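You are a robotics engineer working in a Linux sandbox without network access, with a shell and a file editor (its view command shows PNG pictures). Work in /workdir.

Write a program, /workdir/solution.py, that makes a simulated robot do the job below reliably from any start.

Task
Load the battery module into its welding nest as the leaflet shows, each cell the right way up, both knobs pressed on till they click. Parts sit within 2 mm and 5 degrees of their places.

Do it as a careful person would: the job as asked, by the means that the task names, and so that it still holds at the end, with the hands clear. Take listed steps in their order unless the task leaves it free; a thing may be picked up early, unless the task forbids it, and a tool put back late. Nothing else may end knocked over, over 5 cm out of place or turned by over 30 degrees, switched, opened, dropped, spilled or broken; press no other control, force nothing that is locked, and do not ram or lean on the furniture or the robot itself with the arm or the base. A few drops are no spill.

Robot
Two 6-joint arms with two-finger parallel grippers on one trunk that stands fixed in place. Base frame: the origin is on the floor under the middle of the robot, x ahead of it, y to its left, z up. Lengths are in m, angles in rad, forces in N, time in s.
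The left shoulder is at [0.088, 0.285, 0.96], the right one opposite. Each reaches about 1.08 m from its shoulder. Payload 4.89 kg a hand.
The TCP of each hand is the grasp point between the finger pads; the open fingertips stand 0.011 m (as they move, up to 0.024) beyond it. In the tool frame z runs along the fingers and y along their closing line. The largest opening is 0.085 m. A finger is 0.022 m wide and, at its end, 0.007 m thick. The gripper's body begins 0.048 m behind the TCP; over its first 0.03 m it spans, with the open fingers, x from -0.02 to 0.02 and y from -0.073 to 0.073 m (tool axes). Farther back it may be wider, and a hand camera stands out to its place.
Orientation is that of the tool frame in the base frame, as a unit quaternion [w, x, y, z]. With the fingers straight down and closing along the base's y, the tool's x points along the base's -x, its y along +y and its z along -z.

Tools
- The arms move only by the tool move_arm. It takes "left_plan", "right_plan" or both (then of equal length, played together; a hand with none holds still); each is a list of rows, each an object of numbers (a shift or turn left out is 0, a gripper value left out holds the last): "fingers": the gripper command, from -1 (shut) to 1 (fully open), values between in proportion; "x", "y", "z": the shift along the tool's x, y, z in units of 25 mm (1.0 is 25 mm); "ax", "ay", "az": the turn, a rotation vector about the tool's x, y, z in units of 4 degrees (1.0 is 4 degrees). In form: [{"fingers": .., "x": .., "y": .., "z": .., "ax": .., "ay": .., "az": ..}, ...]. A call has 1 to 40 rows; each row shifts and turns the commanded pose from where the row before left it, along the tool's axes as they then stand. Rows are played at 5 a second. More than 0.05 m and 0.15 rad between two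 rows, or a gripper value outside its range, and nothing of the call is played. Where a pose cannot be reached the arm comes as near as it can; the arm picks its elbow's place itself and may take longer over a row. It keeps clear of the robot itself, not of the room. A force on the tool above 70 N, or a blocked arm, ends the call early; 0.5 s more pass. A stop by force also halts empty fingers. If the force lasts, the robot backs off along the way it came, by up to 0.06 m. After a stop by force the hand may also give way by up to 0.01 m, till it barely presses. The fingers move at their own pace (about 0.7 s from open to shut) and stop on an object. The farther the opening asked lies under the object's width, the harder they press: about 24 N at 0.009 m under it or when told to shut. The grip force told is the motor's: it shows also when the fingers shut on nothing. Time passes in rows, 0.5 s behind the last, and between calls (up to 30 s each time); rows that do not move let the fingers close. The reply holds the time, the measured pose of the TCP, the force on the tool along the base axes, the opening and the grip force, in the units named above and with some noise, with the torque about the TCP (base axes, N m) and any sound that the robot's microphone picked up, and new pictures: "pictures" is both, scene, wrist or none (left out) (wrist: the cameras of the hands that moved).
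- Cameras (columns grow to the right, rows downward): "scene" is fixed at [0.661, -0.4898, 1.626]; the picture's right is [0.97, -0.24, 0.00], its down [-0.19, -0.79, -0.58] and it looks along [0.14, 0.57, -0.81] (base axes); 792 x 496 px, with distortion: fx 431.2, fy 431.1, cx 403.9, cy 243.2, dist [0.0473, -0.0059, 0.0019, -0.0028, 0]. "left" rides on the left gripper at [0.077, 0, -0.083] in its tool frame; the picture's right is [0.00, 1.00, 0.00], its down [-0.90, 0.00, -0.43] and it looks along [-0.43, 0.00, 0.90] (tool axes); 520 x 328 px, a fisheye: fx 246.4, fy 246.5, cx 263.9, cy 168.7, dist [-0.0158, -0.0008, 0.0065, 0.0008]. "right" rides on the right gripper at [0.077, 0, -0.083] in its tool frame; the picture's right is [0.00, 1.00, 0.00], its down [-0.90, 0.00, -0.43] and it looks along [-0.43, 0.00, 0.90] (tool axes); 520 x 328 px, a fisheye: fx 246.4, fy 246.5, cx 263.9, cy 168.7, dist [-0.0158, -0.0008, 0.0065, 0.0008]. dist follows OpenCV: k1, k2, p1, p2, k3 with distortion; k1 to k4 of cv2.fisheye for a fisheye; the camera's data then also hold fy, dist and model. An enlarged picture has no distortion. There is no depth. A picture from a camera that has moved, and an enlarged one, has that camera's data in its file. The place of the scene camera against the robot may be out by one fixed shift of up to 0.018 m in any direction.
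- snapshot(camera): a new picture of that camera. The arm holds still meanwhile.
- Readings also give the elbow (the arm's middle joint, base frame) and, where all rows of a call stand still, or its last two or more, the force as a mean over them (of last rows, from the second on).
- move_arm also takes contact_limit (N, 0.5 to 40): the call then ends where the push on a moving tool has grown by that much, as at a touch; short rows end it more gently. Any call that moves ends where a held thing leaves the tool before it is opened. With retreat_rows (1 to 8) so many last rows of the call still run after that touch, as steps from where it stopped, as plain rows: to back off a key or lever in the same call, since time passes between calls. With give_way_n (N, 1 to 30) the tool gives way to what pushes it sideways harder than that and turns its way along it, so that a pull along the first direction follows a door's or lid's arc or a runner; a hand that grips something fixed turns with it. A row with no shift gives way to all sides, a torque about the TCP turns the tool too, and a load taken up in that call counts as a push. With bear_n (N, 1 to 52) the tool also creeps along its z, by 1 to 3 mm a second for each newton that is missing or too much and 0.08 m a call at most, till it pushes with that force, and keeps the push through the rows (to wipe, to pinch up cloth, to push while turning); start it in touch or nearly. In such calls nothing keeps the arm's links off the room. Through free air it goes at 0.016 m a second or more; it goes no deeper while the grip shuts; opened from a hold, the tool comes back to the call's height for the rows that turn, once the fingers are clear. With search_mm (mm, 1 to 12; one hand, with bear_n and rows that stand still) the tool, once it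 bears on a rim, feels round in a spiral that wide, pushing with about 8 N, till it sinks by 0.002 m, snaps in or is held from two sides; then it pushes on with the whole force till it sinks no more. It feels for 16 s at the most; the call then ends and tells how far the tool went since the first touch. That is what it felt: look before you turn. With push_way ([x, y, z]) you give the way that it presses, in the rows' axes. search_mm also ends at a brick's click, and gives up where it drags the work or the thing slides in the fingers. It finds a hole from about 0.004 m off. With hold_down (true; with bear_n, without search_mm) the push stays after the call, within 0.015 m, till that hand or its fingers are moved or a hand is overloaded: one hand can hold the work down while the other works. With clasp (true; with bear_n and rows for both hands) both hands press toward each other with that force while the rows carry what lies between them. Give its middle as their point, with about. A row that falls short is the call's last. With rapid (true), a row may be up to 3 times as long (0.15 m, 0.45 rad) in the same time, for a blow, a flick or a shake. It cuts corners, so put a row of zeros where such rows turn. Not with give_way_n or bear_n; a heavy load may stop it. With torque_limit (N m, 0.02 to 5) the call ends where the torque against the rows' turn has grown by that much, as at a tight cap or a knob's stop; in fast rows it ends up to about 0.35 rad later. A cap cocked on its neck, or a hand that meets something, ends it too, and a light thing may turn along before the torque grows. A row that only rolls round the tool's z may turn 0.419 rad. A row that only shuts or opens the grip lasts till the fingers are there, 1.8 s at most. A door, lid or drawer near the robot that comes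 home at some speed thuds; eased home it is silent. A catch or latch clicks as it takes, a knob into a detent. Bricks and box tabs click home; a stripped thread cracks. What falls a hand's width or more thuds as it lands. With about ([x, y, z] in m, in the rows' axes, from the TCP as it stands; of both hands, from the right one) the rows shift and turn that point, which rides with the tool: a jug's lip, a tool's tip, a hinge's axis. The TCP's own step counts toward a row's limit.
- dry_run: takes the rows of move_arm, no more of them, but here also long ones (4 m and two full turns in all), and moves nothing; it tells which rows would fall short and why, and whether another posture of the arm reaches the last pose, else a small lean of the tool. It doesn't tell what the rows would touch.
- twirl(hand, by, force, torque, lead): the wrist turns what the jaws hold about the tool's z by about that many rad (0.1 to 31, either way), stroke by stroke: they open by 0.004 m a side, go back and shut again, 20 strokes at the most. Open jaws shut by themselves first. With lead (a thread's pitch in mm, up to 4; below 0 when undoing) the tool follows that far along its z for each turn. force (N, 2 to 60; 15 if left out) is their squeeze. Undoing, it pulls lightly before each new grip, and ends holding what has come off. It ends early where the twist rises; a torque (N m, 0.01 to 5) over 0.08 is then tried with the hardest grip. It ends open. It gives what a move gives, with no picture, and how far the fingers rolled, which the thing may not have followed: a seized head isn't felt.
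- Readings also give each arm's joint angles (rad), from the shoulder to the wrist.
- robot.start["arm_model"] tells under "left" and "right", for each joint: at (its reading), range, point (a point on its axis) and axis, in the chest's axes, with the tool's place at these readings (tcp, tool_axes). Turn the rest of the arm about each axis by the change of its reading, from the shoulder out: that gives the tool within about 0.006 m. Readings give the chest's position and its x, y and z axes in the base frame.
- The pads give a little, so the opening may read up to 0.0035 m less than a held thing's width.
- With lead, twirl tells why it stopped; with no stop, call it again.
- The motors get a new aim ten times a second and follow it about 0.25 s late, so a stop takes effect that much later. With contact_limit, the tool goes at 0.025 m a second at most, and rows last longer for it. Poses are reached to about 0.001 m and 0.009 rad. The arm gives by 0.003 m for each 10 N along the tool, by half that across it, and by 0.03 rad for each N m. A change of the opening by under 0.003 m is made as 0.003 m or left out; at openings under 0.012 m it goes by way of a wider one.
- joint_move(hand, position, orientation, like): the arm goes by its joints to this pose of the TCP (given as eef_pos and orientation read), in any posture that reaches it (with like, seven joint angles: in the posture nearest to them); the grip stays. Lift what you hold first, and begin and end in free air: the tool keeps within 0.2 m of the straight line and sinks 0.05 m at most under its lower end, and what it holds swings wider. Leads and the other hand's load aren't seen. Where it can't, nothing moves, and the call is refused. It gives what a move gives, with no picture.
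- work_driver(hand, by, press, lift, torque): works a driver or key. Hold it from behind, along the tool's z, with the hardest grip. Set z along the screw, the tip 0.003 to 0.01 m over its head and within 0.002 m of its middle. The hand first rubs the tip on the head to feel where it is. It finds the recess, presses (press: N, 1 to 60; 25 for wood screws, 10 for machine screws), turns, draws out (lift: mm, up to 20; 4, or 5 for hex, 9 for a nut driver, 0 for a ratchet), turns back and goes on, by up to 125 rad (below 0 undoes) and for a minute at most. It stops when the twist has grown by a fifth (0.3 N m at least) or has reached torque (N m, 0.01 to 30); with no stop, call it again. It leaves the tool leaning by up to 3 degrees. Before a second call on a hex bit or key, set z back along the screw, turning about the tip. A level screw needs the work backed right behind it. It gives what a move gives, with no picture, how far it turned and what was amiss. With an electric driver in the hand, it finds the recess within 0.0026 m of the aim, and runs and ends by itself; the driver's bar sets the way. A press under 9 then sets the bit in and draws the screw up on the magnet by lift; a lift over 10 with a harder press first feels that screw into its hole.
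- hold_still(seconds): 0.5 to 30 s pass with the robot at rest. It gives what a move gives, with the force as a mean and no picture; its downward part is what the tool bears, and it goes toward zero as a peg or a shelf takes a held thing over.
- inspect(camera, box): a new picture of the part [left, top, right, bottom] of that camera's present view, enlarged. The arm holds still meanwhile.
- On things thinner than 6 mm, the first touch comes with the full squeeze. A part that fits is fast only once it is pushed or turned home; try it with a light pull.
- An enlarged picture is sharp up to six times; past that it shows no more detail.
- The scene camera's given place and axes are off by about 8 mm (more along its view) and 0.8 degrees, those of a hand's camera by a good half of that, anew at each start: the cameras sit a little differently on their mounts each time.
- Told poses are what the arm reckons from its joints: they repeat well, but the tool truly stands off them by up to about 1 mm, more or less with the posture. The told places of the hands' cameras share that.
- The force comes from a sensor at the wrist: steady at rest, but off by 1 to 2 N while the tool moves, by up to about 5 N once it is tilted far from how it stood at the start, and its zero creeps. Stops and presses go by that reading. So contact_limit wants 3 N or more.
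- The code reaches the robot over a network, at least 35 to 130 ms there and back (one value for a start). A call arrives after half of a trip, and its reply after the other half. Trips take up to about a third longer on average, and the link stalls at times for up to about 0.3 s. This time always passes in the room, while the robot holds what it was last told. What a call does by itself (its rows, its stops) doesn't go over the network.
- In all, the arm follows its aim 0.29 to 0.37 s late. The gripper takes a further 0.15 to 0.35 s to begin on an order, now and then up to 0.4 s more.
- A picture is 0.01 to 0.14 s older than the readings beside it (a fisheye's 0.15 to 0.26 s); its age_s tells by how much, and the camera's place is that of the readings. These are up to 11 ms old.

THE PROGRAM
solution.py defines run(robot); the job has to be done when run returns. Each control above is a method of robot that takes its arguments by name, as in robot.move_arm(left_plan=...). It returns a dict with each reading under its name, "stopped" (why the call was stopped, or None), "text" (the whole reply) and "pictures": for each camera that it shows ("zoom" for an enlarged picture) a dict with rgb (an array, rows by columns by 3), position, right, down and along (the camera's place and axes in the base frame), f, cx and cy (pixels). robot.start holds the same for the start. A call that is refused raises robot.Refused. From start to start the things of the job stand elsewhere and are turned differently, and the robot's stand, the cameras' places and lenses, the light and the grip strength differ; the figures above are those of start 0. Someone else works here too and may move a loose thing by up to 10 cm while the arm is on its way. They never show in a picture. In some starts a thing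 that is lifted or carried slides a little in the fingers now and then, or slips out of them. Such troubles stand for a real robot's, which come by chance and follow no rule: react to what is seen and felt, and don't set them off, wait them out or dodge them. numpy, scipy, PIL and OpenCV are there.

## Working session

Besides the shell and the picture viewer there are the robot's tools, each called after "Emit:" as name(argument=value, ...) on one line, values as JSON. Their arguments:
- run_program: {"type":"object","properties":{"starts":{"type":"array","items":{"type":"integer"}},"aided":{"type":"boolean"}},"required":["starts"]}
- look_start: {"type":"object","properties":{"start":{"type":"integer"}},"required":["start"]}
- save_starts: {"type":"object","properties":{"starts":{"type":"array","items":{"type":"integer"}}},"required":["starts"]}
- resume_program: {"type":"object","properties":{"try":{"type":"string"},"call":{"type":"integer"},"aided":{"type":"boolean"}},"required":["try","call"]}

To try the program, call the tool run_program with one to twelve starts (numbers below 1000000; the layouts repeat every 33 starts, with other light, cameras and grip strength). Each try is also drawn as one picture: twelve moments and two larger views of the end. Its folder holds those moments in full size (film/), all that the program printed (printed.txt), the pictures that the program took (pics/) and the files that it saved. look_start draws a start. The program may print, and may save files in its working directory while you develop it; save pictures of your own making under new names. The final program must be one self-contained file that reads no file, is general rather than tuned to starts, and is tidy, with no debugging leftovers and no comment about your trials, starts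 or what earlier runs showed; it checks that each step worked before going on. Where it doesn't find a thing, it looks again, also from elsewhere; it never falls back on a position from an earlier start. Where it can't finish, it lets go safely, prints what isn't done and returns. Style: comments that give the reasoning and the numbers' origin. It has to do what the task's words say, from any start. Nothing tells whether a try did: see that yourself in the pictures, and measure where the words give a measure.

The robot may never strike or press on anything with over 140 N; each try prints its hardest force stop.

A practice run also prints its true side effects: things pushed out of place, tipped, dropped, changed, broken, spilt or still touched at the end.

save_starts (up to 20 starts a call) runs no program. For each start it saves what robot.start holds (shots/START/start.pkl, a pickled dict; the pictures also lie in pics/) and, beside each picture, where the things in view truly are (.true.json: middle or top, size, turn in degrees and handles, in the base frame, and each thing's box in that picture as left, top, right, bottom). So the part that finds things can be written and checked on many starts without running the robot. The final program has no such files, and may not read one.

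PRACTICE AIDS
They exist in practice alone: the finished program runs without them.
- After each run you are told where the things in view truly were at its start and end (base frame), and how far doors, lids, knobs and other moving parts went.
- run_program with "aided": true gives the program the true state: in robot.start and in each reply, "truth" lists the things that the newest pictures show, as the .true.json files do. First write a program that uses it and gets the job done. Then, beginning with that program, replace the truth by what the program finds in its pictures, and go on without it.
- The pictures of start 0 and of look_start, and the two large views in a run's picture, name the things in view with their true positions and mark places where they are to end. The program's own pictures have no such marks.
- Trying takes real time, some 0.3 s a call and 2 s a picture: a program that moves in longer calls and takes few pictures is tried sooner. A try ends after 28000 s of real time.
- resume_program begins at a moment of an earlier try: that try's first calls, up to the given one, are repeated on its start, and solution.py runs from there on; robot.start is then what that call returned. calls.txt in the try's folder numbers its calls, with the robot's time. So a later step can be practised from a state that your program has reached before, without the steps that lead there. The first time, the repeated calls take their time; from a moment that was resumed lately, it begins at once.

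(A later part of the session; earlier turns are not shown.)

```bash
cd /workdir; cat dev/f_arm.py dev/g_plan.py
```

```text
# ----------------------------------------------------------------------------------------------
# One arm: moving, gripping and looking.
# ----------------------------------------------------------------------------------------------

class Mishap(Exception):
    """A step didn't go as planned; the job takes a new look and tries again."""


class Impasse(Exception):
    """No way is left to go on."""


WIDE_OPEN = 85 * MM
# Where the hand's camera is said to sit. The true place is measured at the start (Arm.calibrate).
CAMERA = pose((0.077, 0, -0.083), np.c_[EY, (-0.903, 0, -0.4297), (-0.4297, 0, 0.903)])


def straight(A, B, step=0.04):
    """Poses from A (left out) to B, at most so far apart and within a row's turn."""
    d = offset(A, B)
    n = int(max(np.linalg.norm(d[:3]) / step, np.linalg.norm(d[3:]) / 0.13)) + 1
    return [nudge(A, d * (i + 1) / n) for i in range(n)]


class Arm:
    def __init__(self, robot, name):
        self.robot, self.name = robot, name
        self.model = Kinematics(robot.start["arm_model"][name], robot.start["chest position"])
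        self.side = 1 if name == "left" else -1
        view = robot.start["pictures"][name]
        self.focal, self.centre, self.size = view["f"], np.array([view["cx"], view["cy"]]), view["rgb"].shape[1::-1]
        self.home = shift(0.52, 0.45 * self.side, 1.08) @ pointing_down(np.pi)   # out of the other arm's way
        self.mount, self.white = CAMERA, None
        self.nest = None   # the nest's pose as this arm last saw it; the arms differ by a millimetre or two
        self.load = self.grip = None   # the thing in the hand, and how it is held
        self.heard = ""
        self.read(robot.start)

    def read(self, reply):
        w, x, y, z = reply[self.name + "_orientation"]
        self.T = pose(reply[self.name + "_eef_pos"], Rotation.from_quat([x, y, z, w]).as_matrix())
        self.wrench = np.r_[reply[self.name + "_contact_force"], reply[self.name + "_wrist_torque"]]
        self.width = reply[self.name + "_grip_width"]
        self.heard += " ".join(line for line in reply["text"].splitlines() if line.startswith("heard"))
        self.reply = reply   # DEV

    @property
    def joints(self):
        return self.model.joints(self.T, slack=0.5)

    def play(self, poses, opening=None, rests=1, **limits):
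        """Moves through the poses, one a row. Returns why it stopped early, or None."""
        # Counting from the measured pose makes up for the 0.7 mm by which friction leaves the joints short.
        steps = [offset(A, B) / np.repeat([0.025, 4 * DEG], 3) for A, B in zip([self.T] + poses, poses)]
        rows = [dict(zip(("x", "y", "z", "ax", "ay", "az"), step.tolist())) for step in steps]
        self.aim = poses[-1] if poses else self.T   # DEV
        rows += [{} for _ in range(rests)]   # the arm catches up in one; over more, the force is averaged
        if opening is not None:
            rows[0]["fingers"] = float(np.clip(2 * opening / WIDE_OPEN - 1, -1, 1))
        for part in np.array_split(np.arange(len(rows)), -(-len(rows) // 40)):
            reply = self.robot.move_arm(**{self.name + "_plan": [rows[i] for i in part]}, **limits)
            self.read(reply)
            note_move(self, len(part), limits)   # DEV
            if self.load and ("left the tool" in (reply["stopped"] or "") or opening is None and not self.grip.holds(self.width)):
                lost, self.load = self.load, None
                lost.state = "loose"
                raise Mishap(f"the {lost.shape.name} slipped out of the fingers")
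            if reply["stopped"]:
                return reply["stopped"]
        return None

    def move(self, poses, opening=None):
        """A move that should meet nothing."""
        stopped = self.play(poses, opening)
        if stopped:
            raise Mishap(stopped)

    def feel(self, poses, force, rests=1):
        """A slow move that ends at a touch. Returns whether it did."""
        return bool(self.play(poses, rests=rests, contact_limit=force))

    def fingers(self, opening):
        self.play([], opening)

    def look(self, points):
        """An enlarged picture of the part of the view that holds these points."""
        X = apply(inv(self.T @ self.mount), points)
        u = self.centre + self.focal * unit(X[:, :2]) * np.arctan2(np.hypot(X[:, 0], X[:, 1]), X[:, 2])[:, None]
        # Beyond 200 px from the middle the fisheye darkens; a box under 90 px shows no more detail.
        low, high = np.maximum(self.centre - 200, 0), np.minimum(self.centre + 200, self.size)
        a, b = np.clip(u.min(axis=0) - 6, low, high), np.clip(u.max(axis=0) + 6, low, high)
        half = np.minimum(max((b - a).max() / 2, 45), (high - low) / 2)
        middle = np.clip((a + b) / 2, low + half, high - half)
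        reply = self.robot.inspect(camera=self.name, box=[int(v) for v in np.r_[middle - half, middle + half]])
        hand = finger_solids(self.width) + linkage_solids(self.width) + PALM
        screens = [solid.at(self.T).grown(1.2 * MM) for solid in hand]
        picture = Picture(reply["pictures"]["zoom"], self.T, self.mount, screens, self.white)
        note_picture(self, picture, reply)   # DEV
        return picture

    def look_at_fingers(self):
        picture = self.look(apply(self.T, [(x, y, z) for x in (-0.012, 0.012) for y in (-0.052, 0.052) for z in (-0.03, 0.016)]))
        picture.tool, picture.screens = np.eye(4), []
        return picture

    def calibrate(self, pictures):
        """The camera's true place on the hand, from where it sees the open pads. It may be 14 mm out."""
        pads, spread = make_pads(self.width), doubt(8, 8, 1.5, 1.5)
        starts = [CAMERA @ shift(x * MM, y * MM, z * MM) @ inv(CAMERA) @ PADS_AXES
                  for x in (-5, 0, 5) for y in (-3, 3) for z in (-12, -6, 0, 6, 12)]
        fit = max((Fit(pads, PADS_AXES, pictures, spread, start=start) for start in starts), key=lambda f: f.score)
        note_fit("pads", fit, PADS_AXES)   # DEV
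        if fit.score < 0.65:
            raise Mishap(f"the {self.name} camera doesn't show the fingers clearly")
        self.mount = PADS_AXES @ inv(fit.T) @ CAMERA
        return pads, PADS_AXES, doubt(0.1, 0.1, 0.1, 0.1), pictures


# ----------------------------------------------------------------------------------------------
# Planning: how to grip a thing, how the arm stands for it, and which way it travels.
# ----------------------------------------------------------------------------------------------

HOVER = TABLE + 0.088   # hand and load travel at least this high: 18 mm over a standing cell
OVER_POSTS = TABLE + NEST_THICKNESS + POST_HEIGHT + 0.016
LINK_RADIUS = 0.07


class Grip:
    """How the hand sits on a part: G is the tool's pose in the part's axes."""

    def __init__(self, G, width, play, cost=0.0):
        self.G, self.width, self.cost = G, width, cost
        # Orders under 12 mm go by way of a wider opening, which there may be no room for.
        self.opening, self.release = (max(width + extra, 12.5 * MM) for extra in (2 * play, 6.5 * MM))

    def holds(self, opening):
        """Whether shut fingers have the part between them; the pads give by up to 3.5 mm."""
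        return max(self.width - 4.5 * MM, self.width / 2) < opening < self.width + 1.5 * MM

    def slipped(self, G):
        return Grip(G, self.width, (self.opening - self.width) / 2)


def grip_from_above(x, y, low, heading, pitch, width, play, cost=0.0, axes=np.eye(4)):
    """The pads meet over (x, y), with the fingertips' lowest corner at the height low (mm, degrees)."""
    G = pointing_down(heading * DEG, pitch * DEG)
    sine, cosine = abs(np.sin(pitch * DEG)), np.cos(pitch * DEG)
    tip = np.r_[(x, y) + 6 * G[:2, 2], low + max(8 * sine, 11 * sine - 3 * cosine)] * MM
    G[:3, 3] = tip - fingertip(width * MM) * G[:3, 2]
    return Grip(axes @ G, width * MM, play * MM, cost + (pitch / 25) ** 2)


PITCHES = (0, 10, -10, 20, -20, 30, -30, 40, -37)   # leaning the hand adds reach, and lifts the camera over a post


def grips_across(lows, headings=(0,)):
    """A long part is held across its 56 mm, as near its middle as posts and neighbours allow."""
    return [grip_from_above(x, 0, low, heading, pitch, 56, play, (x / 35) ** 2 + extra + (play < 6))
            for x in range(-50, 51, 10) for low, extra in lows for heading in headings for pitch in PITCHES
            for play in (6, 3.5)]


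def grips_on_end(length, depth, diameter, axes=np.eye(4)):
    return [grip_from_above(0, 0, length - depth, 0, pitch, diameter, play, play < 6, axes)
            for pitch in PITCHES for play in (6, 3.5)]


GRIPS = {
    # On the rails the fingers can reach past the plate's 4 mm; on the table they must stop short.
    PLATE: grips_across([(-2.5, 0), (0.9, 0.6), (1.8, 2)]),
    LOWER: grips_across([(4, 0), (10, 1)]),
    UPPER: grips_across([(1.5, 0), (4, 1)], (0, 180)),
    MASK: grips_across([(8, 0), (13, 1)]),
    # A cell is held by its last 13 mm: then it is 6 mm into its pocket with the fingers above its neighbours.
    CELL: grips_on_end(70, 13, 21) + grips_on_end(70, 13, 21, upside_down(CELL)),
    KNOB: grips_on_end(22.5, 18, 22) + grips_on_end(22.5, 12, 22),
    BRIDGE: [grip_from_above(0, y, 4, 90, pitch, 8, 5, abs(y) / 10) for y in (0, -10, 10) for pitch in PITCHES]
    + [grip_from_above(0, 0, 5.5, 0, pitch, 48, 4, 2) for pitch in PITCHES],
    # The tab will stand 12 mm from a post, so the fingers take it near one end.
    TERMINAL: [grip_from_above(10.5, side * y, 4, heading, pitch, 2, 5, (y - 10) / 3)
               for y in (11, 13, 15, 17) for side in (-1, 1) for heading in (90, -90) for pitch in PITCHES]
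    + [grip_from_above(7, 0, 4.7, heading, pitch, 28, 4, 0.5) for heading in (0, 180) for pitch in PITCHES],
}


def grips_on_side(shape, diameter, alongs):
    """For a round thing that lies: a hand that leans 45 degrees along it can stand it on end."""
    return [grip_from_above(x, 0, low, heading, pitch, diameter, play, extra + (play < 6) - 0.9 * (pitch / 25) ** 2, inv(lying(shape)))
            for x in alongs for heading in (0, 180) for pitch in (0, 20, -20, 35, -35, 45, -45, 55)
            for low, extra in ((2, 0), (5, 1)) for play in (6, 3.5)]


# These serve only to take a thing to a better spot on the table.
SPARE_GRIPS = {
    LOWER: [grip_from_above(80, 0, 33, heading, pitch, 19, 7, 3) for heading in range(0, 360, 20) for pitch in PITCHES + (50,)],
    CELL: grips_on_side(CELL, 21, (0, 15, -15))
    + [grip_from_above(0, 0, 3, 90, pitch, 70, 4, 2, inv(lying(CELL))) for pitch in PITCHES],
    KNOB: grips_on_side(KNOB, 22, (0,)),
}


@functools.lru_cache
def hand_points(opening_mm):
    """Points on the hand, each with the distance it should keep; the less exact the model, the larger."""
    opening = opening_mm * MM
    groups = ((finger_solids(opening), 4, 0.7), (linkage_solids(opening) + PALM, 8, 2), (HOUSINGS, 12, 6))
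    skins = [np.vstack([solid.skin(spacing * MM) for solid in solids]) for solids, spacing, _ in groups]
    return np.vstack(skins), np.concatenate([np.full(len(s), g[2] * MM) for s, g in zip(skins, groups)])


def link_points(arm, q):
    """Middles of balls that hold the forearm and the wrist."""
    elbow, first, second, third, tool = arm.model.links(q)
    return np.vstack([np.linspace(elbow, first, 6), second, third, third + 0.05 * tool[:3, 2]])


def body_solids(arm, T, q, opening):
    balls = [Solid(pose(p), (LINK_RADIUS,) * 3, True) for p in link_points(arm, q)]
    return balls + [solid.at(T) for solid in finger_solids(opening) + linkage_solids(opening) + PALM + HOUSINGS]


def room(points, margins, solids, enough=0.015):
    """The least distance, beyond their margins, from the points to the solids."""
    low, high = (points - margins[:, None]).min(axis=0) - enough, (points + margins[:, None]).max(axis=0) + enough
    least = enough
    for solid in solids:
        reach = np.abs(solid.T[:3, :3]) @ solid.half
        if (solid.T[:3, 3] + reach > low).all() and (solid.T[:3, 3] - reach < high).all():
            least = min(least, (solid.distance(points) - margins).min())
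    return least


def link_room(arm, q, solids):
    links = link_points(arm, q)
    return min(room(links, np.full(len(links), LINK_RADIUS), solids), links[:, 2].min() - LINK_RADIUS - TABLE - 0.015)


def hand_room(arm, T, q, opening, solids):
    points, margins = hand_points(round(opening / MM))
    points = apply(T, points)
    if (points[:, 2] - margins).min() < TABLE:
        return -1.0
    return min(room(points, margins, solids), link_room(arm, q, solids))


def strain(q, near):
    """How awkward a posture is: a stretched elbow, a wrist near its ends, a long way from the posture near."""
    return (2 * ramp(q[2], 0.8, 0.42) + ramp(abs(q[5]), 2.5, 2.95) + ramp(abs(q[4] - np.pi / 2), 0.9, 1.3)
            + 0.12 * np.abs(q - near).sum())


def postures(arm, shape, grip, T, near, steepest=1.0):
    """The ways in which the arm can have this grip on a part at T: (cost, pose of the part, joints), best first."""
    poses = (T @ turned for turned in shape.turns)
    found = [(P, arm.model.joints(P @ grip.G)) for P in poses if P[2, :3] @ grip.G[:3, 2] <= steepest]
    return sorted(((strain(q, near), P, q) for P, q in found if q is not None), key=lambda item: item[0])


class Stance:
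    """A hand at a part that rests at T. It comes and goes along up, and lets go gap above the part's rest."""

    def __init__(self, arm, grip, T, cost, gap, up, rise):
        self.arm, self.grip, self.T, self.cost, self.gap, self.up, self.rise = arm, grip, T, cost, gap, up, rise

    def tool(self, height=0.0):
        return pose(self.up * height) @ self.T @ self.grip.G

    def height(self):
        """How far above the part's rest the hand stands now."""
        return (self.arm.T - self.tool())[:3, 3] @ self.up


def stance(arm, shape, grip, T, solids, opening, gaps=(0.0,), clear=HOVER, limit=np.inf):
    """The best stance for a grip, from which the part can rise to the height clear; None if none is below limit."""
    best, depth = None, clear - shape.skin(T, 1)[:, 2].min()
    for cost, P, q in postures(arm, shape, grip, T, arm.joints, steepest=-0.45):
        if cost >= limit:
            break
        closing = (P @ grip.G)[:3, 1]
        up = unit(EZ - closing[2] * closing)   # along the pads, so that they slide past the part
        if abs(closing[2]) > 0.5 or arm.model.joints(pose(up * depth / up[2]) @ P @ grip.G) is None:
            continue
        for gap in gaps:
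            tool = pose(up * gap) @ P @ grip.G
            free = hand_room(arm, tool, q, opening, solids)
            if free > 0 and hand_room(arm, tool, q, grip.width, []) > 0:
                total = cost + 1.5 * max(1 - free / 0.006, 0) ** 2 + gap / 0.012 + 4 * abs(closing[2])
                if total < limit:
                    best, limit = Stance(arm, grip, P, total, gap, up, depth / up[2]), total
                break
    return best


def cheapest(arm, grips, *steps, limit=np.inf):
    """The grip that is cheapest over all the steps, which give stances: (cost, stances), or None."""
    best = None
    for grip in sorted(grips, key=lambda g: g.cost):
        cost, stances = grip.cost, []
        for step in steps:
            found = step(arm, grip, limit - cost) if cost < limit else None
            if not found:
                break
            cost, stances = cost + found.cost, stances + [found]
        else:
            best, limit = (cost, stances), cost
    return best


def sweep(arm, A, B):
    """Poses from A to B with all joints turning evenly, or None if one is out of reach."""
    a, b = arm.model.joints(A, slack=0.5), arm.model.joints(B, slack=0.05)
    if a is None or b is None:
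        return None
    for n in itertools.count(1):
        poses = [arm.model.forward(a + (b - a) * i / n) for i in range(n + 1)]
        steps = np.array([offset(P, Q) for P, Q in zip(poses, poses[1:])])
        if np.linalg.norm(steps[:, :3], axis=1).max() < 0.045 and np.linalg.norm(steps[:, 3:], axis=1).max() < 0.14:
            return poses[1:-1] + [B]


def route(arm, goal, solids):
    """Poses that take hand and load to the goal clear of everything: directly, else higher or nearer the robot."""
    points, margins = hand_points(round(arm.width / MM))
    if arm.load:
        skin = arm.load.shape.skin(inv(arm.grip.G))
        points, margins = np.vstack([points, skin]), np.r_[margins, np.zeros(len(skin))]
    lowest = lambda T: apply(T, points)[:, 2].min()

    def free(T):
        q = arm.model.joints(T, slack=0.15)
        if q is None:
            return -1.0
        return min(room(apply(T, points), margins, solids), link_room(arm, q, solids), lowest(T) - HOVER + 0.02)

    start = arm.T
    for back, height in itertools.product((0, 0.08, 0.2), (0, 0.89, 0.96, 1.05)):
        A, B = (shift(-back, 0, max(height - lowest(T), 0)) @ T for T in (start, goal))
        across = sweep(arm, A, B)
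        if across is None:
            continue
        # The arm lags by 0.3 s and cuts corners, hence 12 mm of room and a pause at each corner.
        out, in_ = ([] if apart(P, Q) < MM else straight(P, Q) for P, Q in ((start, A), (B, goal)))
        between = [nudge(P, offset(P, Q) / 2) for P, Q in zip([A] + across, across)]
        if (all(free(T) > 0.012 for T in across[:-1] + between)
                and all(free(T) > min(0.012, free(end) - 2 * MM) for leg, end in ((out, start), (in_, goal)) for T in leg)):
            return out + out[-1:] + across + across[-1:] * bool(in_) + in_
    return None


def viewpoint(target, distance, heading, pitch):
    """The tool's pose from which its camera sees the target 13 degrees above the middle, clear of the fingers."""
    T = pointing_down(heading, pitch)
    camera = T @ CAMERA @ spin(EX, 13 * DEG)
    return pose(target - distance * camera[:3, 2] - camera[:3, 3]) @ T


def viewpoints(arm, target, distance, headings, pitches, solids):
    """Those of the viewpoints that the arm can take."""
    for heading, pitch in itertools.product(headings, pitches):
        T = viewpoint(target, distance, heading, pitch * DEG)
        q = arm.model.joints(T)
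        if q is not None and hand_room(arm, T, q, WIDE_OPEN, solids) > 0.014:
            yield T


def around(target, radius):
    return np.asarray(target) + radius * np.vstack([np.eye(3)[:2], -np.eye(3)[:2]])


def meeting(giver, taker, shape, held, wanted, solids):
    """Stances for handing a part over in the air, as low over the table as the wrists allow; or None."""
    end = np.sign(-held.G[2, 2]) * giver.side   # the part's z lies roughly across the robot
    spins = (0,) if shape.turns is ANY_WAY else range(0, 360 // len(shape.turns), 20)
    homes = {arm: arm.model.joints(arm.home) for arm in (giver, taker)}
    for z in (0.93, 0.98, 1.03, 1.1):
        options = []
        for azimuth, rise, y, roll in itertools.product(range(-45, 46, 15), range(-45, 46, 15), (0, 0.1, -0.1), spins):
            T = (shift(0.72, y, z) @ spin(EZ, azimuth * DEG) @ spin(EX, (rise - 90 * end) * DEG) @ spin(EZ, roll * DEG)
                 @ inv(shape.solids[0].T))
            ways = [[way for way in postures(arm, shape, grip, T, homes[arm])[:4]
                     if link_points(arm, way[2])[:, 2].min() > HOVER + LINK_RADIUS] for arm, grip in ((giver, held), (taker, wanted))]
            options += [(a[0] + b[0], a, b) for a, b in itertools.product(*ways)]
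        for cost, (_, A, qa), (_, B, qb) in sorted(options, key=lambda option: option[0])[:40]:
            # Each hand comes and goes along its own fingers.
            give, take = (Stance(arm, grip, P, cost, 0.0, -(P @ grip.G)[:3, 2], 0.045)
                          for arm, grip, P in ((giver, held, A), (taker, wanted, B)))
            others = {give: [], take: body_solids(giver, give.tool(), qa, held.width)}
            if cost < 3.5 and all(s.arm.model.joints(s.tool(s.rise)) is not None
                                  and hand_room(s.arm, s.tool(s.rise), q, s.grip.opening, solids) > 0.014
                                  and hand_room(s.arm, s.tool(), q, s.grip.opening, solids + others[s]) > 0.002
                                  for s, q in ((give, qa), (take, qb))):
                return give, take
    return None
```

```bash
cd /workdir; cat dev/h_hands.py
```

```text
# ----------------------------------------------------------------------------------------------
# The single actions: looking round, picking up, putting down, handing over.
# ----------------------------------------------------------------------------------------------

TOUCH = 4   # N; the wrist's reading is off by up to 2 N while it moves
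# Where the hands look first: x, y (to the hand's own side) and the pitch. The views overlap by a third.
SURVEY = ((0.73, 0.44, 10), (1.0, 0.44, -12), (1.0, 0.147, -12), (0.73, 0.147, 10))


def heights(start, end, slow=()):
    """Steps of 5 mm down from start to end, but of 1 mm within 4 mm of the heights where a touch is likely."""
    steps = [start]
    while steps[-1] > end + 1e-6:
        near = any(-4 * MM < steps[-1] - h < 8 * MM for h in slow)
        steps.append(max(steps[-1] - (1 if near else 5) * MM, end))
    return steps[1:]


def seated(fit, T):
    """Whether a part shows at the pose T; one view from above tells its height to about 1.5 mm."""
    x, y, z = (fit.T - T)[:3, 3]
    return fit.score > 0.5 and fit.merit > 0.4 and np.hypot(x, y) < 2 * MM and abs(z) < 3 * MM and fit.T[:3, 2] @ T[:3, 2] > np.cos(3 * DEG)


class Hands:
    def __init__(self, robot):
        self.robot = robot
        self.arms = [Arm(robot, "right"), Arm(robot, "left")]
        self.bench = Bench()
        self.asides = itertools.cycle((0, 0.06, -0.06))   # each look round is from other places than the last

    def other(self, arm):
        return self.arms[arm is self.arms[0]]

    def body(self, arm):
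        load = arm.load.shape.at(arm.T @ inv(arm.grip.G)) if arm.load else []
        return body_solids(arm, arm.T, arm.joints, arm.width) + load

    def travel(self, arm, goal, opening=None, alone=True):
        other = self.other(arm)
        if alone and apart(other.T, other.home) > 0.01:
            self.travel(other, other.home, alone=False)
        poses = route(arm, goal, self.bench.solids() + self.body(other))
        if poses is None:
            raise Mishap(f"the {arm.name} arm finds no free way")
        arm.move(poses, opening)

    # Looking.

    def look_round(self, aside=0.0):
        pictures = []
        for arm in self.arms:
            for x, y, pitch in SURVEY:
                target = np.array([x - abs(aside) / 2, arm.side * y + aside, TABLE])
                self.travel(arm, viewpoint(target, 0.43, np.pi + 3 * aside, pitch * DEG), None if arm.load else WIDE_OPEN)
                pictures.append(arm.look(around(target, 0.2)))
                pictures[-1].screens += self.body(arm)[-2:] if arm.load else []
            if arm.white is None:
                arm.white = np.median([p.white for p in pictures[-len(SURVEY):]], axis=0)
        return pictures

    def survey(self, rounds=3):
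        """Finds all things; while one is missing it looks again, from elsewhere."""
        pictures = []
        for aside in itertools.islice(self.asides, rounds):
            pictures += self.look_round(aside)
            self.bench.take_stock(pictures)
            if not self.bench.incomplete:
                return

    def measure_fingers(self, arm):
        """A first measure of the camera's place, with the pale table behind the black pads."""
        pictures = []
        for x, y in ((0.76, 0.25), (0.72, 0.45)):
            self.travel(arm, shift(x, arm.side * y, 1.05) @ pointing_down(np.pi, -10 * DEG), WIDE_OPEN)
            pictures.append(arm.look_at_fingers())
        return arm.calibrate(pictures)

    def measure_nest(self, arm, pads):
        """Views of the level nest from three sides fix both its pose and the camera's aim. Returns the pictures."""
        bench, pictures = self.bench, []
        for distance, heading in ((0.26, 180 + 50 * arm.side), (0.32, 180), (0.26, 180 - 60 * arm.side)):
            headings = (heading - arm.side * np.arange(0, 90, 15)) * DEG
            for T in itertools.islice(viewpoints(arm, apply(bench.nest, 0.03 * EZ), distance, headings, (0, -10, -20), bench.solids()), 1):
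                self.travel(arm, T)
                pictures.append(arm.look(NEST.skin(bench.nest, 1)))
                pictures[-1].screens += bench.solids(*bench.of(NEST))
        level = flat(*bench.nest[:2, 3], TABLE + NEST_THICKNESS, yaw_of(bench.nest))
        fit = Fit(NEST, level, pictures, doubt(4, 1, 0.05, 2), 5.5 * MM)
        note_fit("nest", fit, level)   # DEV
        if fit.score < 0.4:
            raise Mishap("the nest doesn't show clearly")
        before = arm.mount   # DEV
        arm.mount, (_, arm.nest) = adjust_mount(arm.mount, CAMERA, [pads, (NEST, fit.T, doubt(4, 0.7, 0.05, 2), pictures)])
        note("mount", arm.name, step_text(offset(CAMERA, arm.mount)), "change", step_text(offset(before, arm.mount)), "nest", where(arm.nest))   # DEV
        note_fit("nest", Fit(NEST, arm.nest, pictures, doubt(.01, .01, .01, .01), 0.7 * MM), fit.T)   # DEV
        return pictures

    def sight_stack(self, arm, picture, screens=()):
        """Renews where this arm sees the nest; in another posture it is off by another millimetre."""
        bench = self.bench
        others = [s for t in bench.things if t.state != "held" and t.shape is not NEST
                  and not (t.state == "placed" and t.shape in LONG_PARTS) for s in t.solids]
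        fit = Fit(bench.stack(), bench.nest, [picture], doubt(1.5, 0.7, 0.05, 0.4), 2 * MM, others + list(screens), arm.nest)
        note_fit("stack", fit, bench.nest)   # DEV
        if fit.score > 0.4 and fit.count > 40:
            arm.nest = fit.T

    def sight(self, arm, thing):
        """A close look at a loose thing and its neighbours. Raises Mishap if it is no longer there."""
        picture = arm.look(np.vstack([thing.shape.skin(thing.T, 1), around(thing.shape.middle(thing.T), 0.05)]))
        near = [t for t in self.bench.loose if t is not thing and apart(t.T, thing.T) < 0.14]
        for t in [thing] + near:
            fit = search(t.shape, t.T, [picture], t.spread, 5.5 * MM, self.bench.solids(t), 12 if t is thing else 0)
            if t is thing: note_fit("sight", fit, t.T)   # DEV
            if fit.score > 0.55 and fit.merit > (0.3 if t is thing else 0.5):
                t.T = fit.T
            elif t is thing:
                raise Mishap(f"the {thing.shape.name} is no longer where it was")

    def sight_from_the_side(self, thing):
        """Settles which way round a thing lies, by a slanting view across it."""
        middle, solids = thing.shape.middle(thing.T), self.bench.solids(thing)
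        headings = yaw_of(thing.T) + np.array([0, 180, 30, -30, 150, 210]) * DEG
        for arm in sorted(self.arms, key=lambda a: -a.side * middle[1]):
            for T in viewpoints(arm, middle, 0.25, headings, (-25,), solids):
                if not any(solid.hides((T @ arm.mount)[:3, 3], middle[None])[0] for solid in solids):
                    self.travel(arm, T, WIDE_OPEN)
                    picture = arm.look(thing.shape.skin(thing.T, 1))
                    fit = search(thing.shape, thing.T, [picture], thing.spread, 5.5 * MM, solids)
                    note_fit("side", fit, thing.T)   # DEV
                    if fit.score < 0.45:
                        raise Mishap(f"the {thing.shape.name} is no longer where it was")
                    thing.T, thing.certainty = which_way(fit, [picture], solids)
                    note("certainty", thing.certainty)   # DEV
                    if thing.certainty > SURE:
                        return
        thing.certainty = SURE   # the last view has to do

    def sight_load(self, arm, screens=()):
        """Measures how the load sits in the fingers. The pads fix it along their closing line and leave it free about it."""
        shape, guess = arm.load.shape, arm.T @ inv(arm.grip.G)
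        picture = arm.look(np.vstack([shape.skin(guess, 1), around(shape.middle(guess), 0.055)]))
        fit = search(shape, guess, [picture], doubt(3, 0.5, 0.6, 5, arm.grip.G[:3, 1]), 4 * MM, screens, 20)
        if shape in (*BARS, KNOB):   # a small part shows its depth only to 2 mm: unless it has clearly slid, it sits as taken
            firm = Fit(shape, guess, [picture], doubt(0.4, 0.2, 0.5, 0.5), 2 * MM, screens)
            note("loose load", step_text(offset(guess, fit.T)), "%.2f firm %.2f" % (fit.detail, firm.detail))   # DEV
            fit = firm if firm.detail > fit.detail - 0.2 and firm.score > 0.4 else fit
        note_fit("load", fit, guess)   # DEV
        if fit.score < 0.4:
            raise Mishap(f"the {shape.name} doesn't show in the fingers")
        arm.grip = arm.grip.slipped(inv(fit.T) @ arm.T)
        return picture

    def sight_place(self, place, thing):
        """How a part shows in its place, and whether it is seated. If one view leaves doubt, others follow."""
        skin, solids, fits = place.shape.skin(self.bench.nest @ place.T, 1), self.bench.solids(thing), []
        top = np.r_[skin[:, :2].mean(axis=0), skin[:, 2].max()]
        others = ((arm, view) for arm in sorted(self.arms, key=lambda arm: -arm.side * top[1])
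                  for view in viewpoints(arm, top, 0.24, np.array([180, 130, 230, 90, 270]) * DEG, (-10,), solids))
        near = [(arm, None) for arm in self.arms if np.linalg.norm(arm.T[:3, 3] - top) < 0.2]
        for arm, view in itertools.chain(near, itertools.islice(others, 2)):
            if view is not None:
                self.travel(arm, view, WIDE_OPEN)
            T, picture = arm.nest @ place.T, arm.look(np.vstack([skin, around(top, 0.05)]))
            fits.append(search(place.shape, T, [picture], doubt(1, 5, 1.5, 1.5), 4 * MM, solids))
            note_fit("seated", fits[-1], T)   # DEV
            if seated(fits[-1], T):
                return fits[-1], True
        return max(fits, key=lambda fit: fit.merit, default=None), False

    # Handling.

    def grasp(self, stance, thing):
        """From the hover over a thing: down, and shut."""
        arm, grip = stance.arm, stance.grip
        arm.feel(straight(arm.T, stance.tool(stance.height()), 5 * MM)
                 + [stance.tool(h) for h in heights(stance.height(), 0, [-3 * MM])], TOUCH)
        if stance.height() > 2.5 * MM:
            arm.move(straight(arm.T, stance.tool(stance.rise)))
            raise Mishap(f"the fingers met something on the way to the {thing.shape.name}")
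        arm.fingers(0)
        if not grip.holds(arm.width):
            arm.fingers(grip.opening)
            arm.move(straight(arm.T, stance.tool(stance.rise), 0.015))
            raise Mishap(f"the fingers didn't close on the {thing.shape.name}")
        # The pads centre the thing and turn it to face them; along them it stays where the hand met it.
        arm.grip = grip.slipped(nudge(grip.G, offset(stance.tool(), arm.T) * (1, 0, 1, 0, 1, 0)))
        arm.load, thing.state = thing, "held"

    def lift(self, stance):
        stance.arm.move(straight(stance.arm.T, stance.tool(stance.rise), 0.012))

    def lower(self, stance, levels, unloaded):
        """Leads the load down its guide, level by level, giving way to the side where the guide pushes it.

        The joints stick and slip by 0.7 mm, more than the holes' play, and a part that is left on a
        chamfer tips in the pads at 3 N. At rest the wrist reads to 0.3 N and 0.02 N m."""
        arm = stance.arm
        for level in levels:
            down = [pose(stance.up * (h - stance.height())) @ arm.T for h in heights(stance.height(), level, [0])]
            arm.feel(down, 10, rests=3)
            for _ in range(4 if level > stance.gap else 0):
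                fx, fy, _, _, _, twist = arm.wrench - unloaded
                note("   lower %.1f" % (stance.height() / MM), np.round(arm.wrench - unloaded, 2))   # DEV
                if np.hypot(fx, fy) < 1.3 and abs(twist) < 0.07:
                    break
                # Two thirds of what the arm was measured to give: 0.3 mm a newton, 4.5 degrees a newton metre.
                T = spin(EZ, np.clip(3 * twist, -1, 1) * DEG) @ arm.T
                T[:3, 3] = arm.T[:3, 3] + np.clip([0.2 * fx, 0.2 * fy, 0], -1, 1) * MM
                arm.play([T], rests=3)
            if stance.height() > level + 3 * MM:
                return

    def let_go(self, stance, state):
        arm, thing = stance.arm, stance.arm.load
        arm.fingers(arm.grip.release)
        thing.T, thing.state, arm.load = stance.T, state, None
        arm.move(straight(arm.T, pose(stance.up * (stance.rise - stance.height())) @ arm.T, 0.02))

    def hand_over(self, give, take):
        giver, taker, thing = give.arm, take.arm, give.arm.load
        self.travel(giver, give.tool())
        self.travel(taker, take.tool(take.rise), take.grip.opening + 6 * MM, alone=False)
        picture = taker.look(thing.shape.skin(take.T, 1))
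        fit = search(thing.shape, take.T, [picture], doubt(3, 3, 3, 3), 5.5 * MM, self.body(giver)[:-len(thing.shape.solids)], 20)
        note_fit("offer", fit, take.T)   # DEV
        if fit.score < 0.45:
            raise Mishap(f"the {thing.shape.name} doesn't show in the {giver.name} hand")
        take.T = fit.T
        self.grasp(take, thing)
        giver.fingers(giver.grip.opening + 6 * MM)
        giver.load = None
        giver.move(straight(giver.T, give.tool(give.rise), 0.02))
```

```bash
cd /workdir; cat dev/i_job.py
```

```text
# ----------------------------------------------------------------------------------------------
# Choosing the way for each part.
# ----------------------------------------------------------------------------------------------

AWKWARD = 7   # a way that costs more than this has the arm at its limits or hardly any room


class Planner:
    def __init__(self, arms, bench, places):
        self.arms, self.bench, self.places = arms, bench, places

    def next_place(self, shape):
        return next(place for place in self.places if place.shape is shape and not place.thing)

    def obstacles(self, place, *but):
        """What will be in the way when a place has its turn: the earlier parts will be in the nest by then."""
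        turn = self.places.index(place)
        later = {p.shape for p in self.places[turn:]}
        gone = [t for t in self.bench.loose if t.shape not in later]
        coming = [solid for p in self.places[:turn] if not p.thing for solid in p.shape.at(self.bench.nest @ p.T)]
        return self.bench.solids(*gone, *but) + coming

    def pick(self, arm, grip, thing, solids, limit=np.inf):
        clear = OVER_POSTS if self.bench.on_nest(thing) else HOVER
        return stance(arm, thing.shape, grip, thing.T, solids, grip.opening, clear=clear, limit=limit)

    def picks(self, thing, solids):
        grips = GRIPS[thing.shape] + SPARE_GRIPS.get(thing.shape, [])
        return filter(None, (self.pick(arm, grip, thing, solids) for arm in self.arms for grip in grips))

    def put(self, arm, grip, place, solids, limit=np.inf):
        return stance(arm, place.shape, grip, self.bench.nest @ place.T, solids, grip.release, place.gaps, OVER_POSTS, limit)

    def way(self, thing, place, solids, limit=np.inf):
        """How a thing gets to its place: (cost, stances), by one hand or, to turn it over, by both. Or None."""
        grips, ways = GRIPS[place.shape], []
        pick = lambda arm, grip, limit: self.pick(arm, grip, thing, solids, limit)
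        put = lambda arm, grip, limit: self.put(arm, grip, place, solids, limit)
        for arm, other in (self.arms, self.arms[::-1]):
            if thing.T[2, 2] * place.T[2, 2] > -0.5:
                ways.append(cheapest(arm, grips, pick, put, limit=limit))
            else:
                first = cheapest(arm, grips, pick, limit=limit)
                second = first and cheapest(other, grips, put, limit=limit - first[0])
                ways.append(second and (first[0] + second[0], first[1] + second[1]))
            limit = min(limit, ways[-1][0]) if ways[-1] else limit
        return min(filter(None, ways), key=lambda way: way[0], default=None)

    def direct(self, things, place):
        """The best of these things to take straight to the place, with the stances; or None."""
        # Cells that change hands are taken from the far left, which leaves the middle ones for either hand.
        bias = lambda t: 6 * (max(t.T[1, 3] for t in things) - t.T[1, 3]) if place.T[2, 2] < 0 else 0
        best, limit = None, np.inf
        for thing in sorted(things, key=bias):
            way = self.way(thing, place, self.obstacles(place, thing), limit - bias(thing))
            if way:
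                best, limit = (thing, *way[1], place), way[0] + bias(thing)
        return best

    def spots(self, thing, rest, shunned=()):
        """Poses on the bare table with room round them, those before the nest first, and well apart."""
        bench, nest, taken = self.bench, self.bench.nest, []
        solids = bench.solids(thing) + [block((-125, 125), (-70, 70), (-15, 100)).at(nest), *shunned]
        upright = abs(rest[2, 2]) > 0.5
        yaws = (0,) if upright and thing.shape.turns is ANY_WAY else range(0, 360 // (len(thing.shape.turns) if upright else 1), 45)
        grid = itertools.product(np.arange(bench.front + 0.05, 0.98, 0.02), nest[1, 3] + np.arange(-0.48, 0.49, 0.02))
        for x, y in sorted(grid, key=lambda s: np.hypot(s[0] - 0.74, 0.5 * (s[1] - nest[1, 3]))):
            if any(np.hypot(x - a, y - b) < 0.07 for a, b in taken) or distance(np.array([[x, y, TABLE]]), solids)[0] < 0.03:
                continue
            for yaw in yaws:
                T = flat(x, y, TABLE, yaw_of(nest) + yaw * DEG) @ rest
                points = thing.shape.skin(T, 0.02)
                if points[:, 0].min() > bench.front + 0.02 and room(points, np.full(len(points), 0.02), solids) > 0:
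                    taken.append((x, y))
                    yield T

    def rests(self, place):
        """The ways in which a part can be set on the table, the most useful first."""
        shape = place.shape
        if shape is CELL:
            return [np.eye(4), upside_down(CELL)][::int(place.T[2, 2])] + [lying(CELL)]
        return [np.eye(4)] + [lying(KNOB)] * (shape is KNOB)

    def detour(self, thing, place, shunned=(), origin=None):
        """Stances that take a thing to a spot on the table from which it can go on to its place; or None."""
        shape, but = thing.shape, origin or thing
        solids = self.bench.solids(but)
        picks = sorted(self.picks(thing, solids), key=lambda pick: pick.cost + pick.grip.cost)
        for rest in self.rests(place):
            handy = [pick for pick in picks if min((rest @ turned @ pick.grip.G)[2, 2] for turned in shape.turns) < -0.45]
            for T in itertools.islice(self.spots(but, rest, shunned), 30 * bool(handy)):
                puts = ((pick, stance(pick.arm, shape, pick.grip, T, solids, pick.grip.release, limit=2.5)) for pick in handy[:25])
                stances = next((pair for pair in puts if pair[1]), None)
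                moved = Thing(shape, T, "loose")
                if stances and (self.way(moved, place, self.obstacles(place, but), AWKWARD)
                                or abs(rest[2, 2]) < 0.5 and not origin and self.detour(moved, place, origin=thing)):
                    return (thing, *stances, None)
        return None

    def moves(self, place):
        """What may be done next, the best first: (thing, pick, put, the place if it goes there), or None."""
        bench = self.bench
        things = bench.of(place.shape, "loose")
        # First what has fallen onto the nest, and what the growing stack would put out of reach.
        for thing in sorted(filter(bench.on_nest, bench.loose), key=lambda t: -t.T[2, 3]):
            yield self.detour(thing, self.next_place(thing.shape))
        for thing in bench.loose:
            last = [p for p in self.places if p.shape is thing.shape and not p.thing][-1]
            if last is not place and not thing.safe:
                thing.safe = not bench.by_nest(thing) or bool(self.way(thing, last, self.obstacles(last, thing), AWKWARD))
                yield None if thing.safe else self.detour(thing, last)
        yield self.direct(things, place)
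        for thing in things:
            yield self.detour(thing, place)
        for thing in things:   # its neighbours have to make room, if that helps
            if not any(self.picks(thing, bench.solids(*bench.loose))):
                continue
            shunned = [solid.grown(0.06) for solid in thing.solids]
            for other in sorted(bench.loose, key=lambda t: apart(t.T, thing.T))[1:]:
                if distance(other.shape.skin(other.T), shunned).min() < 0:
                    yield self.detour(other, self.next_place(other.shape), shunned)


# ----------------------------------------------------------------------------------------------
# The job.
# ----------------------------------------------------------------------------------------------

# Where a part stops on a rim, it is tried again this far aside (mm, in the nest's axes).
NUDGES = [(0, 0), (0, 0), (1, 0), (-1, 0), (0, 1), (0, -1), (1.5, 1.5), (-1.5, -1.5), (1.5, -1.5), (-1.5, 1.5)]


class Job(Hands):
    places = ()

    @property
    def undone(self):
        return [place for place in self.places if not place.thing]

    @property
    def planner(self):
        return Planner(self.arms, self.bench, self.places)

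    def prepare(self):
        pads = [self.measure_fingers(arm) for arm in self.arms]
        self.survey()
        if not self.bench.of(NEST):
            raise Mishap("the nest wasn't found")
        for arm, seen in zip(self.arms[::-1], pads[::-1]):
            pictures = self.measure_nest(arm, seen)
            self.bench.of(NEST)[0].T = arm.nest
        marks = [apply(arm.nest, np.array([(x + side, -39, 0) for side in (-8, 8)]) * MM) for x in COLUMNS]
        redness = [max(tints(p.colours(mark))["red"].min() for p in pictures) for mark in marks]
        note("marks", np.round(redness, 2))   # DEV
        self.places = places(np.array(redness) > 0.5)

    def fetch(self, thing, pick):
        """Takes up a thing. Returns False if the close look shows that another grip is needed."""
        arm = pick.arm
        note("fetch", thing.shape.name, where(thing.T), arm.name, grip_text(pick))   # DEV
        for _ in range(3):
            self.travel(arm, pick.tool(pick.rise), pick.grip.opening)
            self.sight(arm, thing)
            pick = self.planner.pick(arm, pick.grip, thing, self.bench.solids(thing))
            if not pick:
                return False
            step = offset(arm.T, pick.tool(pick.rise))
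            if np.linalg.norm(step[:3]) < 8 * MM and np.linalg.norm(step[3:]) < 8 * DEG:
                self.grasp(pick, thing)
                self.lift(pick)
                return True
        return False

    def set_down(self, put):
        arm = put.arm
        note("set down", where(put.T), arm.name, grip_text(put))   # DEV
        self.travel(arm, put.tool(put.rise))
        with contextlib.suppress(Mishap):   # however it sits in the fingers, it is lowered till it touches
            self.sight_load(arm)
        put.grip = arm.grip
        arm.feel([put.tool(h) for h in heights(put.rise, -0.01, [0])], TOUCH)
        thing = arm.load
        self.let_go(put, "loose")
        self.sight(arm, thing)

    def aim(self, arm, place):
        put = self.planner.put(arm, arm.grip, place, self.bench.solids())
        if not put:
            raise Mishap(f"the {place.shape.name} has slid too far in the fingers")
        put.T = arm.nest @ inv(self.bench.nest) @ put.T
        return put

    def line_up(self, arm, place):
        """The stance for the place, from how the load and the nest show right now."""
        if place.shape in BARS:   # copper hardly shows against the orange frame; a bar that has slid is found out by touch
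            picture = arm.look(around(arm.T[:3, 3] - 0.04 * EZ, 0.06))
        else:
            picture = self.sight_load(arm, self.bench.solids())
        if place.shape not in LONG_PARTS:   # a long part hides the nest, which is therefore sighted beforehand
            self.sight_stack(arm, picture, self.body(arm)[-len(place.shape.solids):])
        return self.aim(arm, place)

    def thread(self, put, place):
        """From just over its guide down to its seat. Returns whether the load got there, and level."""
        arm, unloaded = put.arm, put.arm.wrench
        arm.heard = ""
        if place.shape in LONG_PARTS:   # the posts' chamfers lie 2.5 to 4 mm under their tops
            self.lower(put, place.entry - np.array([2.5, 3.5, 4.5, 6.5]) * MM, unloaded)
            before = arm.grip.G
            self.sight_load(arm, self.bench.solids())
            put.grip = arm.grip
            if put.height() > place.entry - 4 * MM or np.linalg.norm(offset(before, arm.grip.G)[3:]) > 1.2 * DEG:
                return False
        else:
            self.lower(put, [max(place.entry - 2.5 * MM, put.gap)], unloaded)
        if place.shape in BARS:   # a bay's walls have no chamfer: the bar either hangs free in it or bears on a wall
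            note("bar height %.1f" % (put.height() / MM), np.round(arm.wrench - unloaded, 2))   # DEV
            if put.height() > put.gap + 0.4 * MM:
                self.lower(put, [put.gap], unloaded)
            note("bar height %.1f" % (put.height() / MM), np.round(arm.wrench - unloaded, 2))   # DEV
            return (arm.wrench - unloaded)[2] < 2 and put.height() < put.gap + 1.2 * MM
        levels = np.arange(put.height() - 0.022, put.gap + 0.008, -0.022)
        self.lower(put, [*levels, put.gap or -3 * MM], unloaded)
        note("height %.1f gap %.1f" % (put.height() / MM, put.gap / MM), "off", step_text(offset(put.tool(put.height()), arm.T)))   # DEV
        return self.click(put) if place.shape is KNOB else put.height() < put.gap + 2.5 * MM

    def click(self, put):
        """Presses a knob, harder each time, till it is heard to click; a push fit takes 30 N at the most."""
        arm = put.arm
        for force in (12, 22, 32):
            if "snap" in arm.heard or "click" in arm.heard:
                return True
            if put.height() > 6 * MM:   # it stands on the post's top
                return False
            arm.feel([pose(-put.up * h) @ arm.T for h in np.arange(1, 20) * 0.7 * MM], force)
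            note("knob height %.1f" % (put.height() / MM), arm.heard)   # DEV
        return "snap" in arm.heard or "click" in arm.heard

    def insert(self, arm, place):
        put = self.aim(arm, place)
        note("put", place.name, arm.name, grip_text(put))   # DEV
        self.travel(arm, put.tool(put.rise))
        put = self.line_up(arm, place)
        above = place.entry + 4 * MM
        for attempt, nudged in enumerate(NUDGES[:6] if place.shape in BARS else NUDGES):
            if attempt:
                arm.feel([pose(put.up * (h - put.height())) @ arm.T for h in heights(above + 5 * MM, put.height())[-2::-1]], 20)
            if attempt or put.rise > above + 0.02:
                if arm.feel(straight(arm.T, put.tool(above + 5 * MM), 5 * MM), TOUCH) and not attempt:
                    raise Mishap(f"the {place.shape.name} met something over its place")
                put = self.line_up(arm, place)
            put.T = pose(arm.nest[:3, :2] @ nudged * MM) @ put.T
            arm.feel(straight(arm.T, put.tool(above), 3 * MM), TOUCH, rests=3)
            if self.thread(put, place):
                break
        else:
            raise Mishap(f"the {place.shape.name} doesn't go in")
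        thing = arm.load
        self.let_go(put, "loose")
        self.check(place, thing)

    def check(self, place, thing):
        """Looks whether a thing sits in its place. If not, it is taken out again, like anything that lies on the nest."""
        fit, right = self.sight_place(place, thing)
        if not fit or fit.score <= 0.5 or fit.merit <= 0.4:
            raise Mishap(f"the {place.shape.name} doesn't show in its place")
        thing.T = fit.T
        if place.shape is UPPER:   # a bar that lay the other way round would have been missed by the fingers
            T, certainty = which_way(fit, [fit.sets[0].picture], self.bench.solids(thing))
            note("which way", T is fit.T, certainty)   # DEV
            if T is not fit.T and certainty > SURE:
                thing.T, right = T, False
        if right:
            thing.T, thing.state, place.thing = self.bench.nest @ place.T, "placed", thing

    def step(self, place):
        """One move toward filling a place."""
        if not self.bench.of(place.shape, "loose"):
            raise Mishap(f"no {place.shape.name} was found")
        move = next(filter(None, self.planner.moves(place)), None)
        if not move:
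            raise Impasse(f"no way was found to bring the {place.shape.name} to its place")
        thing, pick, put, place = move
        if thing.certainty < SURE:
            self.sight_from_the_side(thing)
            return
        if place and place.shape in LONG_PARTS:
            self.travel(put.arm, put.tool(put.rise), WIDE_OPEN)
            self.sight_stack(put.arm, put.arm.look(NEST.skin(self.bench.nest, 1)))
        if pick.arm is not put.arm:
            exchange = meeting(pick.arm, put.arm, thing.shape, pick.grip, put.grip, self.bench.solids())
            if not exchange:
                raise Impasse("the hands find no place to meet")
        if self.fetch(thing, pick):
            if pick.arm is not put.arm:
                self.hand_over(*exchange)
            self.insert(put.arm, place) if place else self.set_down(put)

    def put_aside(self, arm):
        thing, grip, planner = arm.load, arm.grip, self.planner
        for rest in planner.rests(planner.next_place(thing.shape)):
            for T in itertools.islice(planner.spots(thing, rest), 30):
                put = stance(arm, thing.shape, grip, T, self.bench.solids(), grip.release, np.arange(4) * 3 * MM, limit=3.5)
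                if put:
                    return self.set_down(put)
        raise Impasse(f"there is no room to put the {thing.shape.name} down")

    def recover(self, place):
        """Clears the hands and finds everything anew. What was lost over its place may have dropped right into it."""
        for arm in self.arms:
            if arm.load:
                self.put_aside(arm)
        self.survey(1)
        T = self.bench.nest @ place.T
        thing = next((t for t in self.bench.of(place.shape, "loose") if t.matches(T, 8 * MM, 15 * DEG)), None)
        if place.shape is not KNOB and (thing or self.bench.missing(place.shape)):
            thing = thing or Thing(place.shape, T, "loose")
            with contextlib.suppress(Mishap):
                self.check(place, thing)
                self.bench.things += [thing] * (thing not in self.bench.things)
        if self.bench.incomplete:
            self.survey()

    def work(self):
        """Fills the places in order; it gives up on one after 8 mishaps or 30 moves."""
        moves, mishaps, upset = 0, 0, False
        while not self.places or self.undone:
            left = len(self.undone)
            try:
                if not self.places:
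                    self.prepare()
                elif upset:
                    self.recover(self.undone[0])
                else:
                    checkpoint(self)   # DEV
                    self.step(self.undone[0])
                moves, upset = moves + 1, False
            except (Mishap, self.robot.Refused) as mishap:
                print(f"Trying again: {mishap}")
                note("MISHAP", mishap)   # DEV
                mishaps, upset = mishaps + 1, True
            if len(self.undone) != left:
                moves, mishaps = 0, 0
            if moves >= 30 or mishaps >= 8:
                raise Impasse("too many tries")

    def withdraw(self):
        """Leaves both hands empty and clear of the table."""
        for arm in self.arms:
            with contextlib.suppress(Mishap, Impasse, self.robot.Refused):
                if arm.load:
                    self.put_aside(arm)
            with contextlib.suppress(Mishap, self.robot.Refused):
                if arm.load:   # with no better spot, it is lowered till it rests on something
                    top = arm.T
                    arm.feel(straight(top, raised(top, TABLE - top[2, 3]), 3 * MM), TOUCH)
                    arm.fingers(arm.grip.release)
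                    arm.load = None
                    arm.move(straight(arm.T, top, 0.02))
        for arm in sorted(self.arms, key=lambda arm: arm.T[2, 3]):
            with contextlib.suppress(Mishap, self.robot.Refused):
                self.travel(arm, arm.home, alone=False)


def run(robot):
    robot = watch(robot)   # DEV
    job = Job(robot)
    restore(job)   # DEV
    try:
        job.work()
        print("The module is loaded and both knobs have clicked.")
    except Impasse as impasse:
        if "dev stop" in str(impasse): return   # DEV
        print(f"Stopped: {impasse}. Not done: {', '.join(place.name for place in job.undone) or 'the whole job'}.")
        note("IMPASSE", impasse)   # DEV
    job.withdraw()
```

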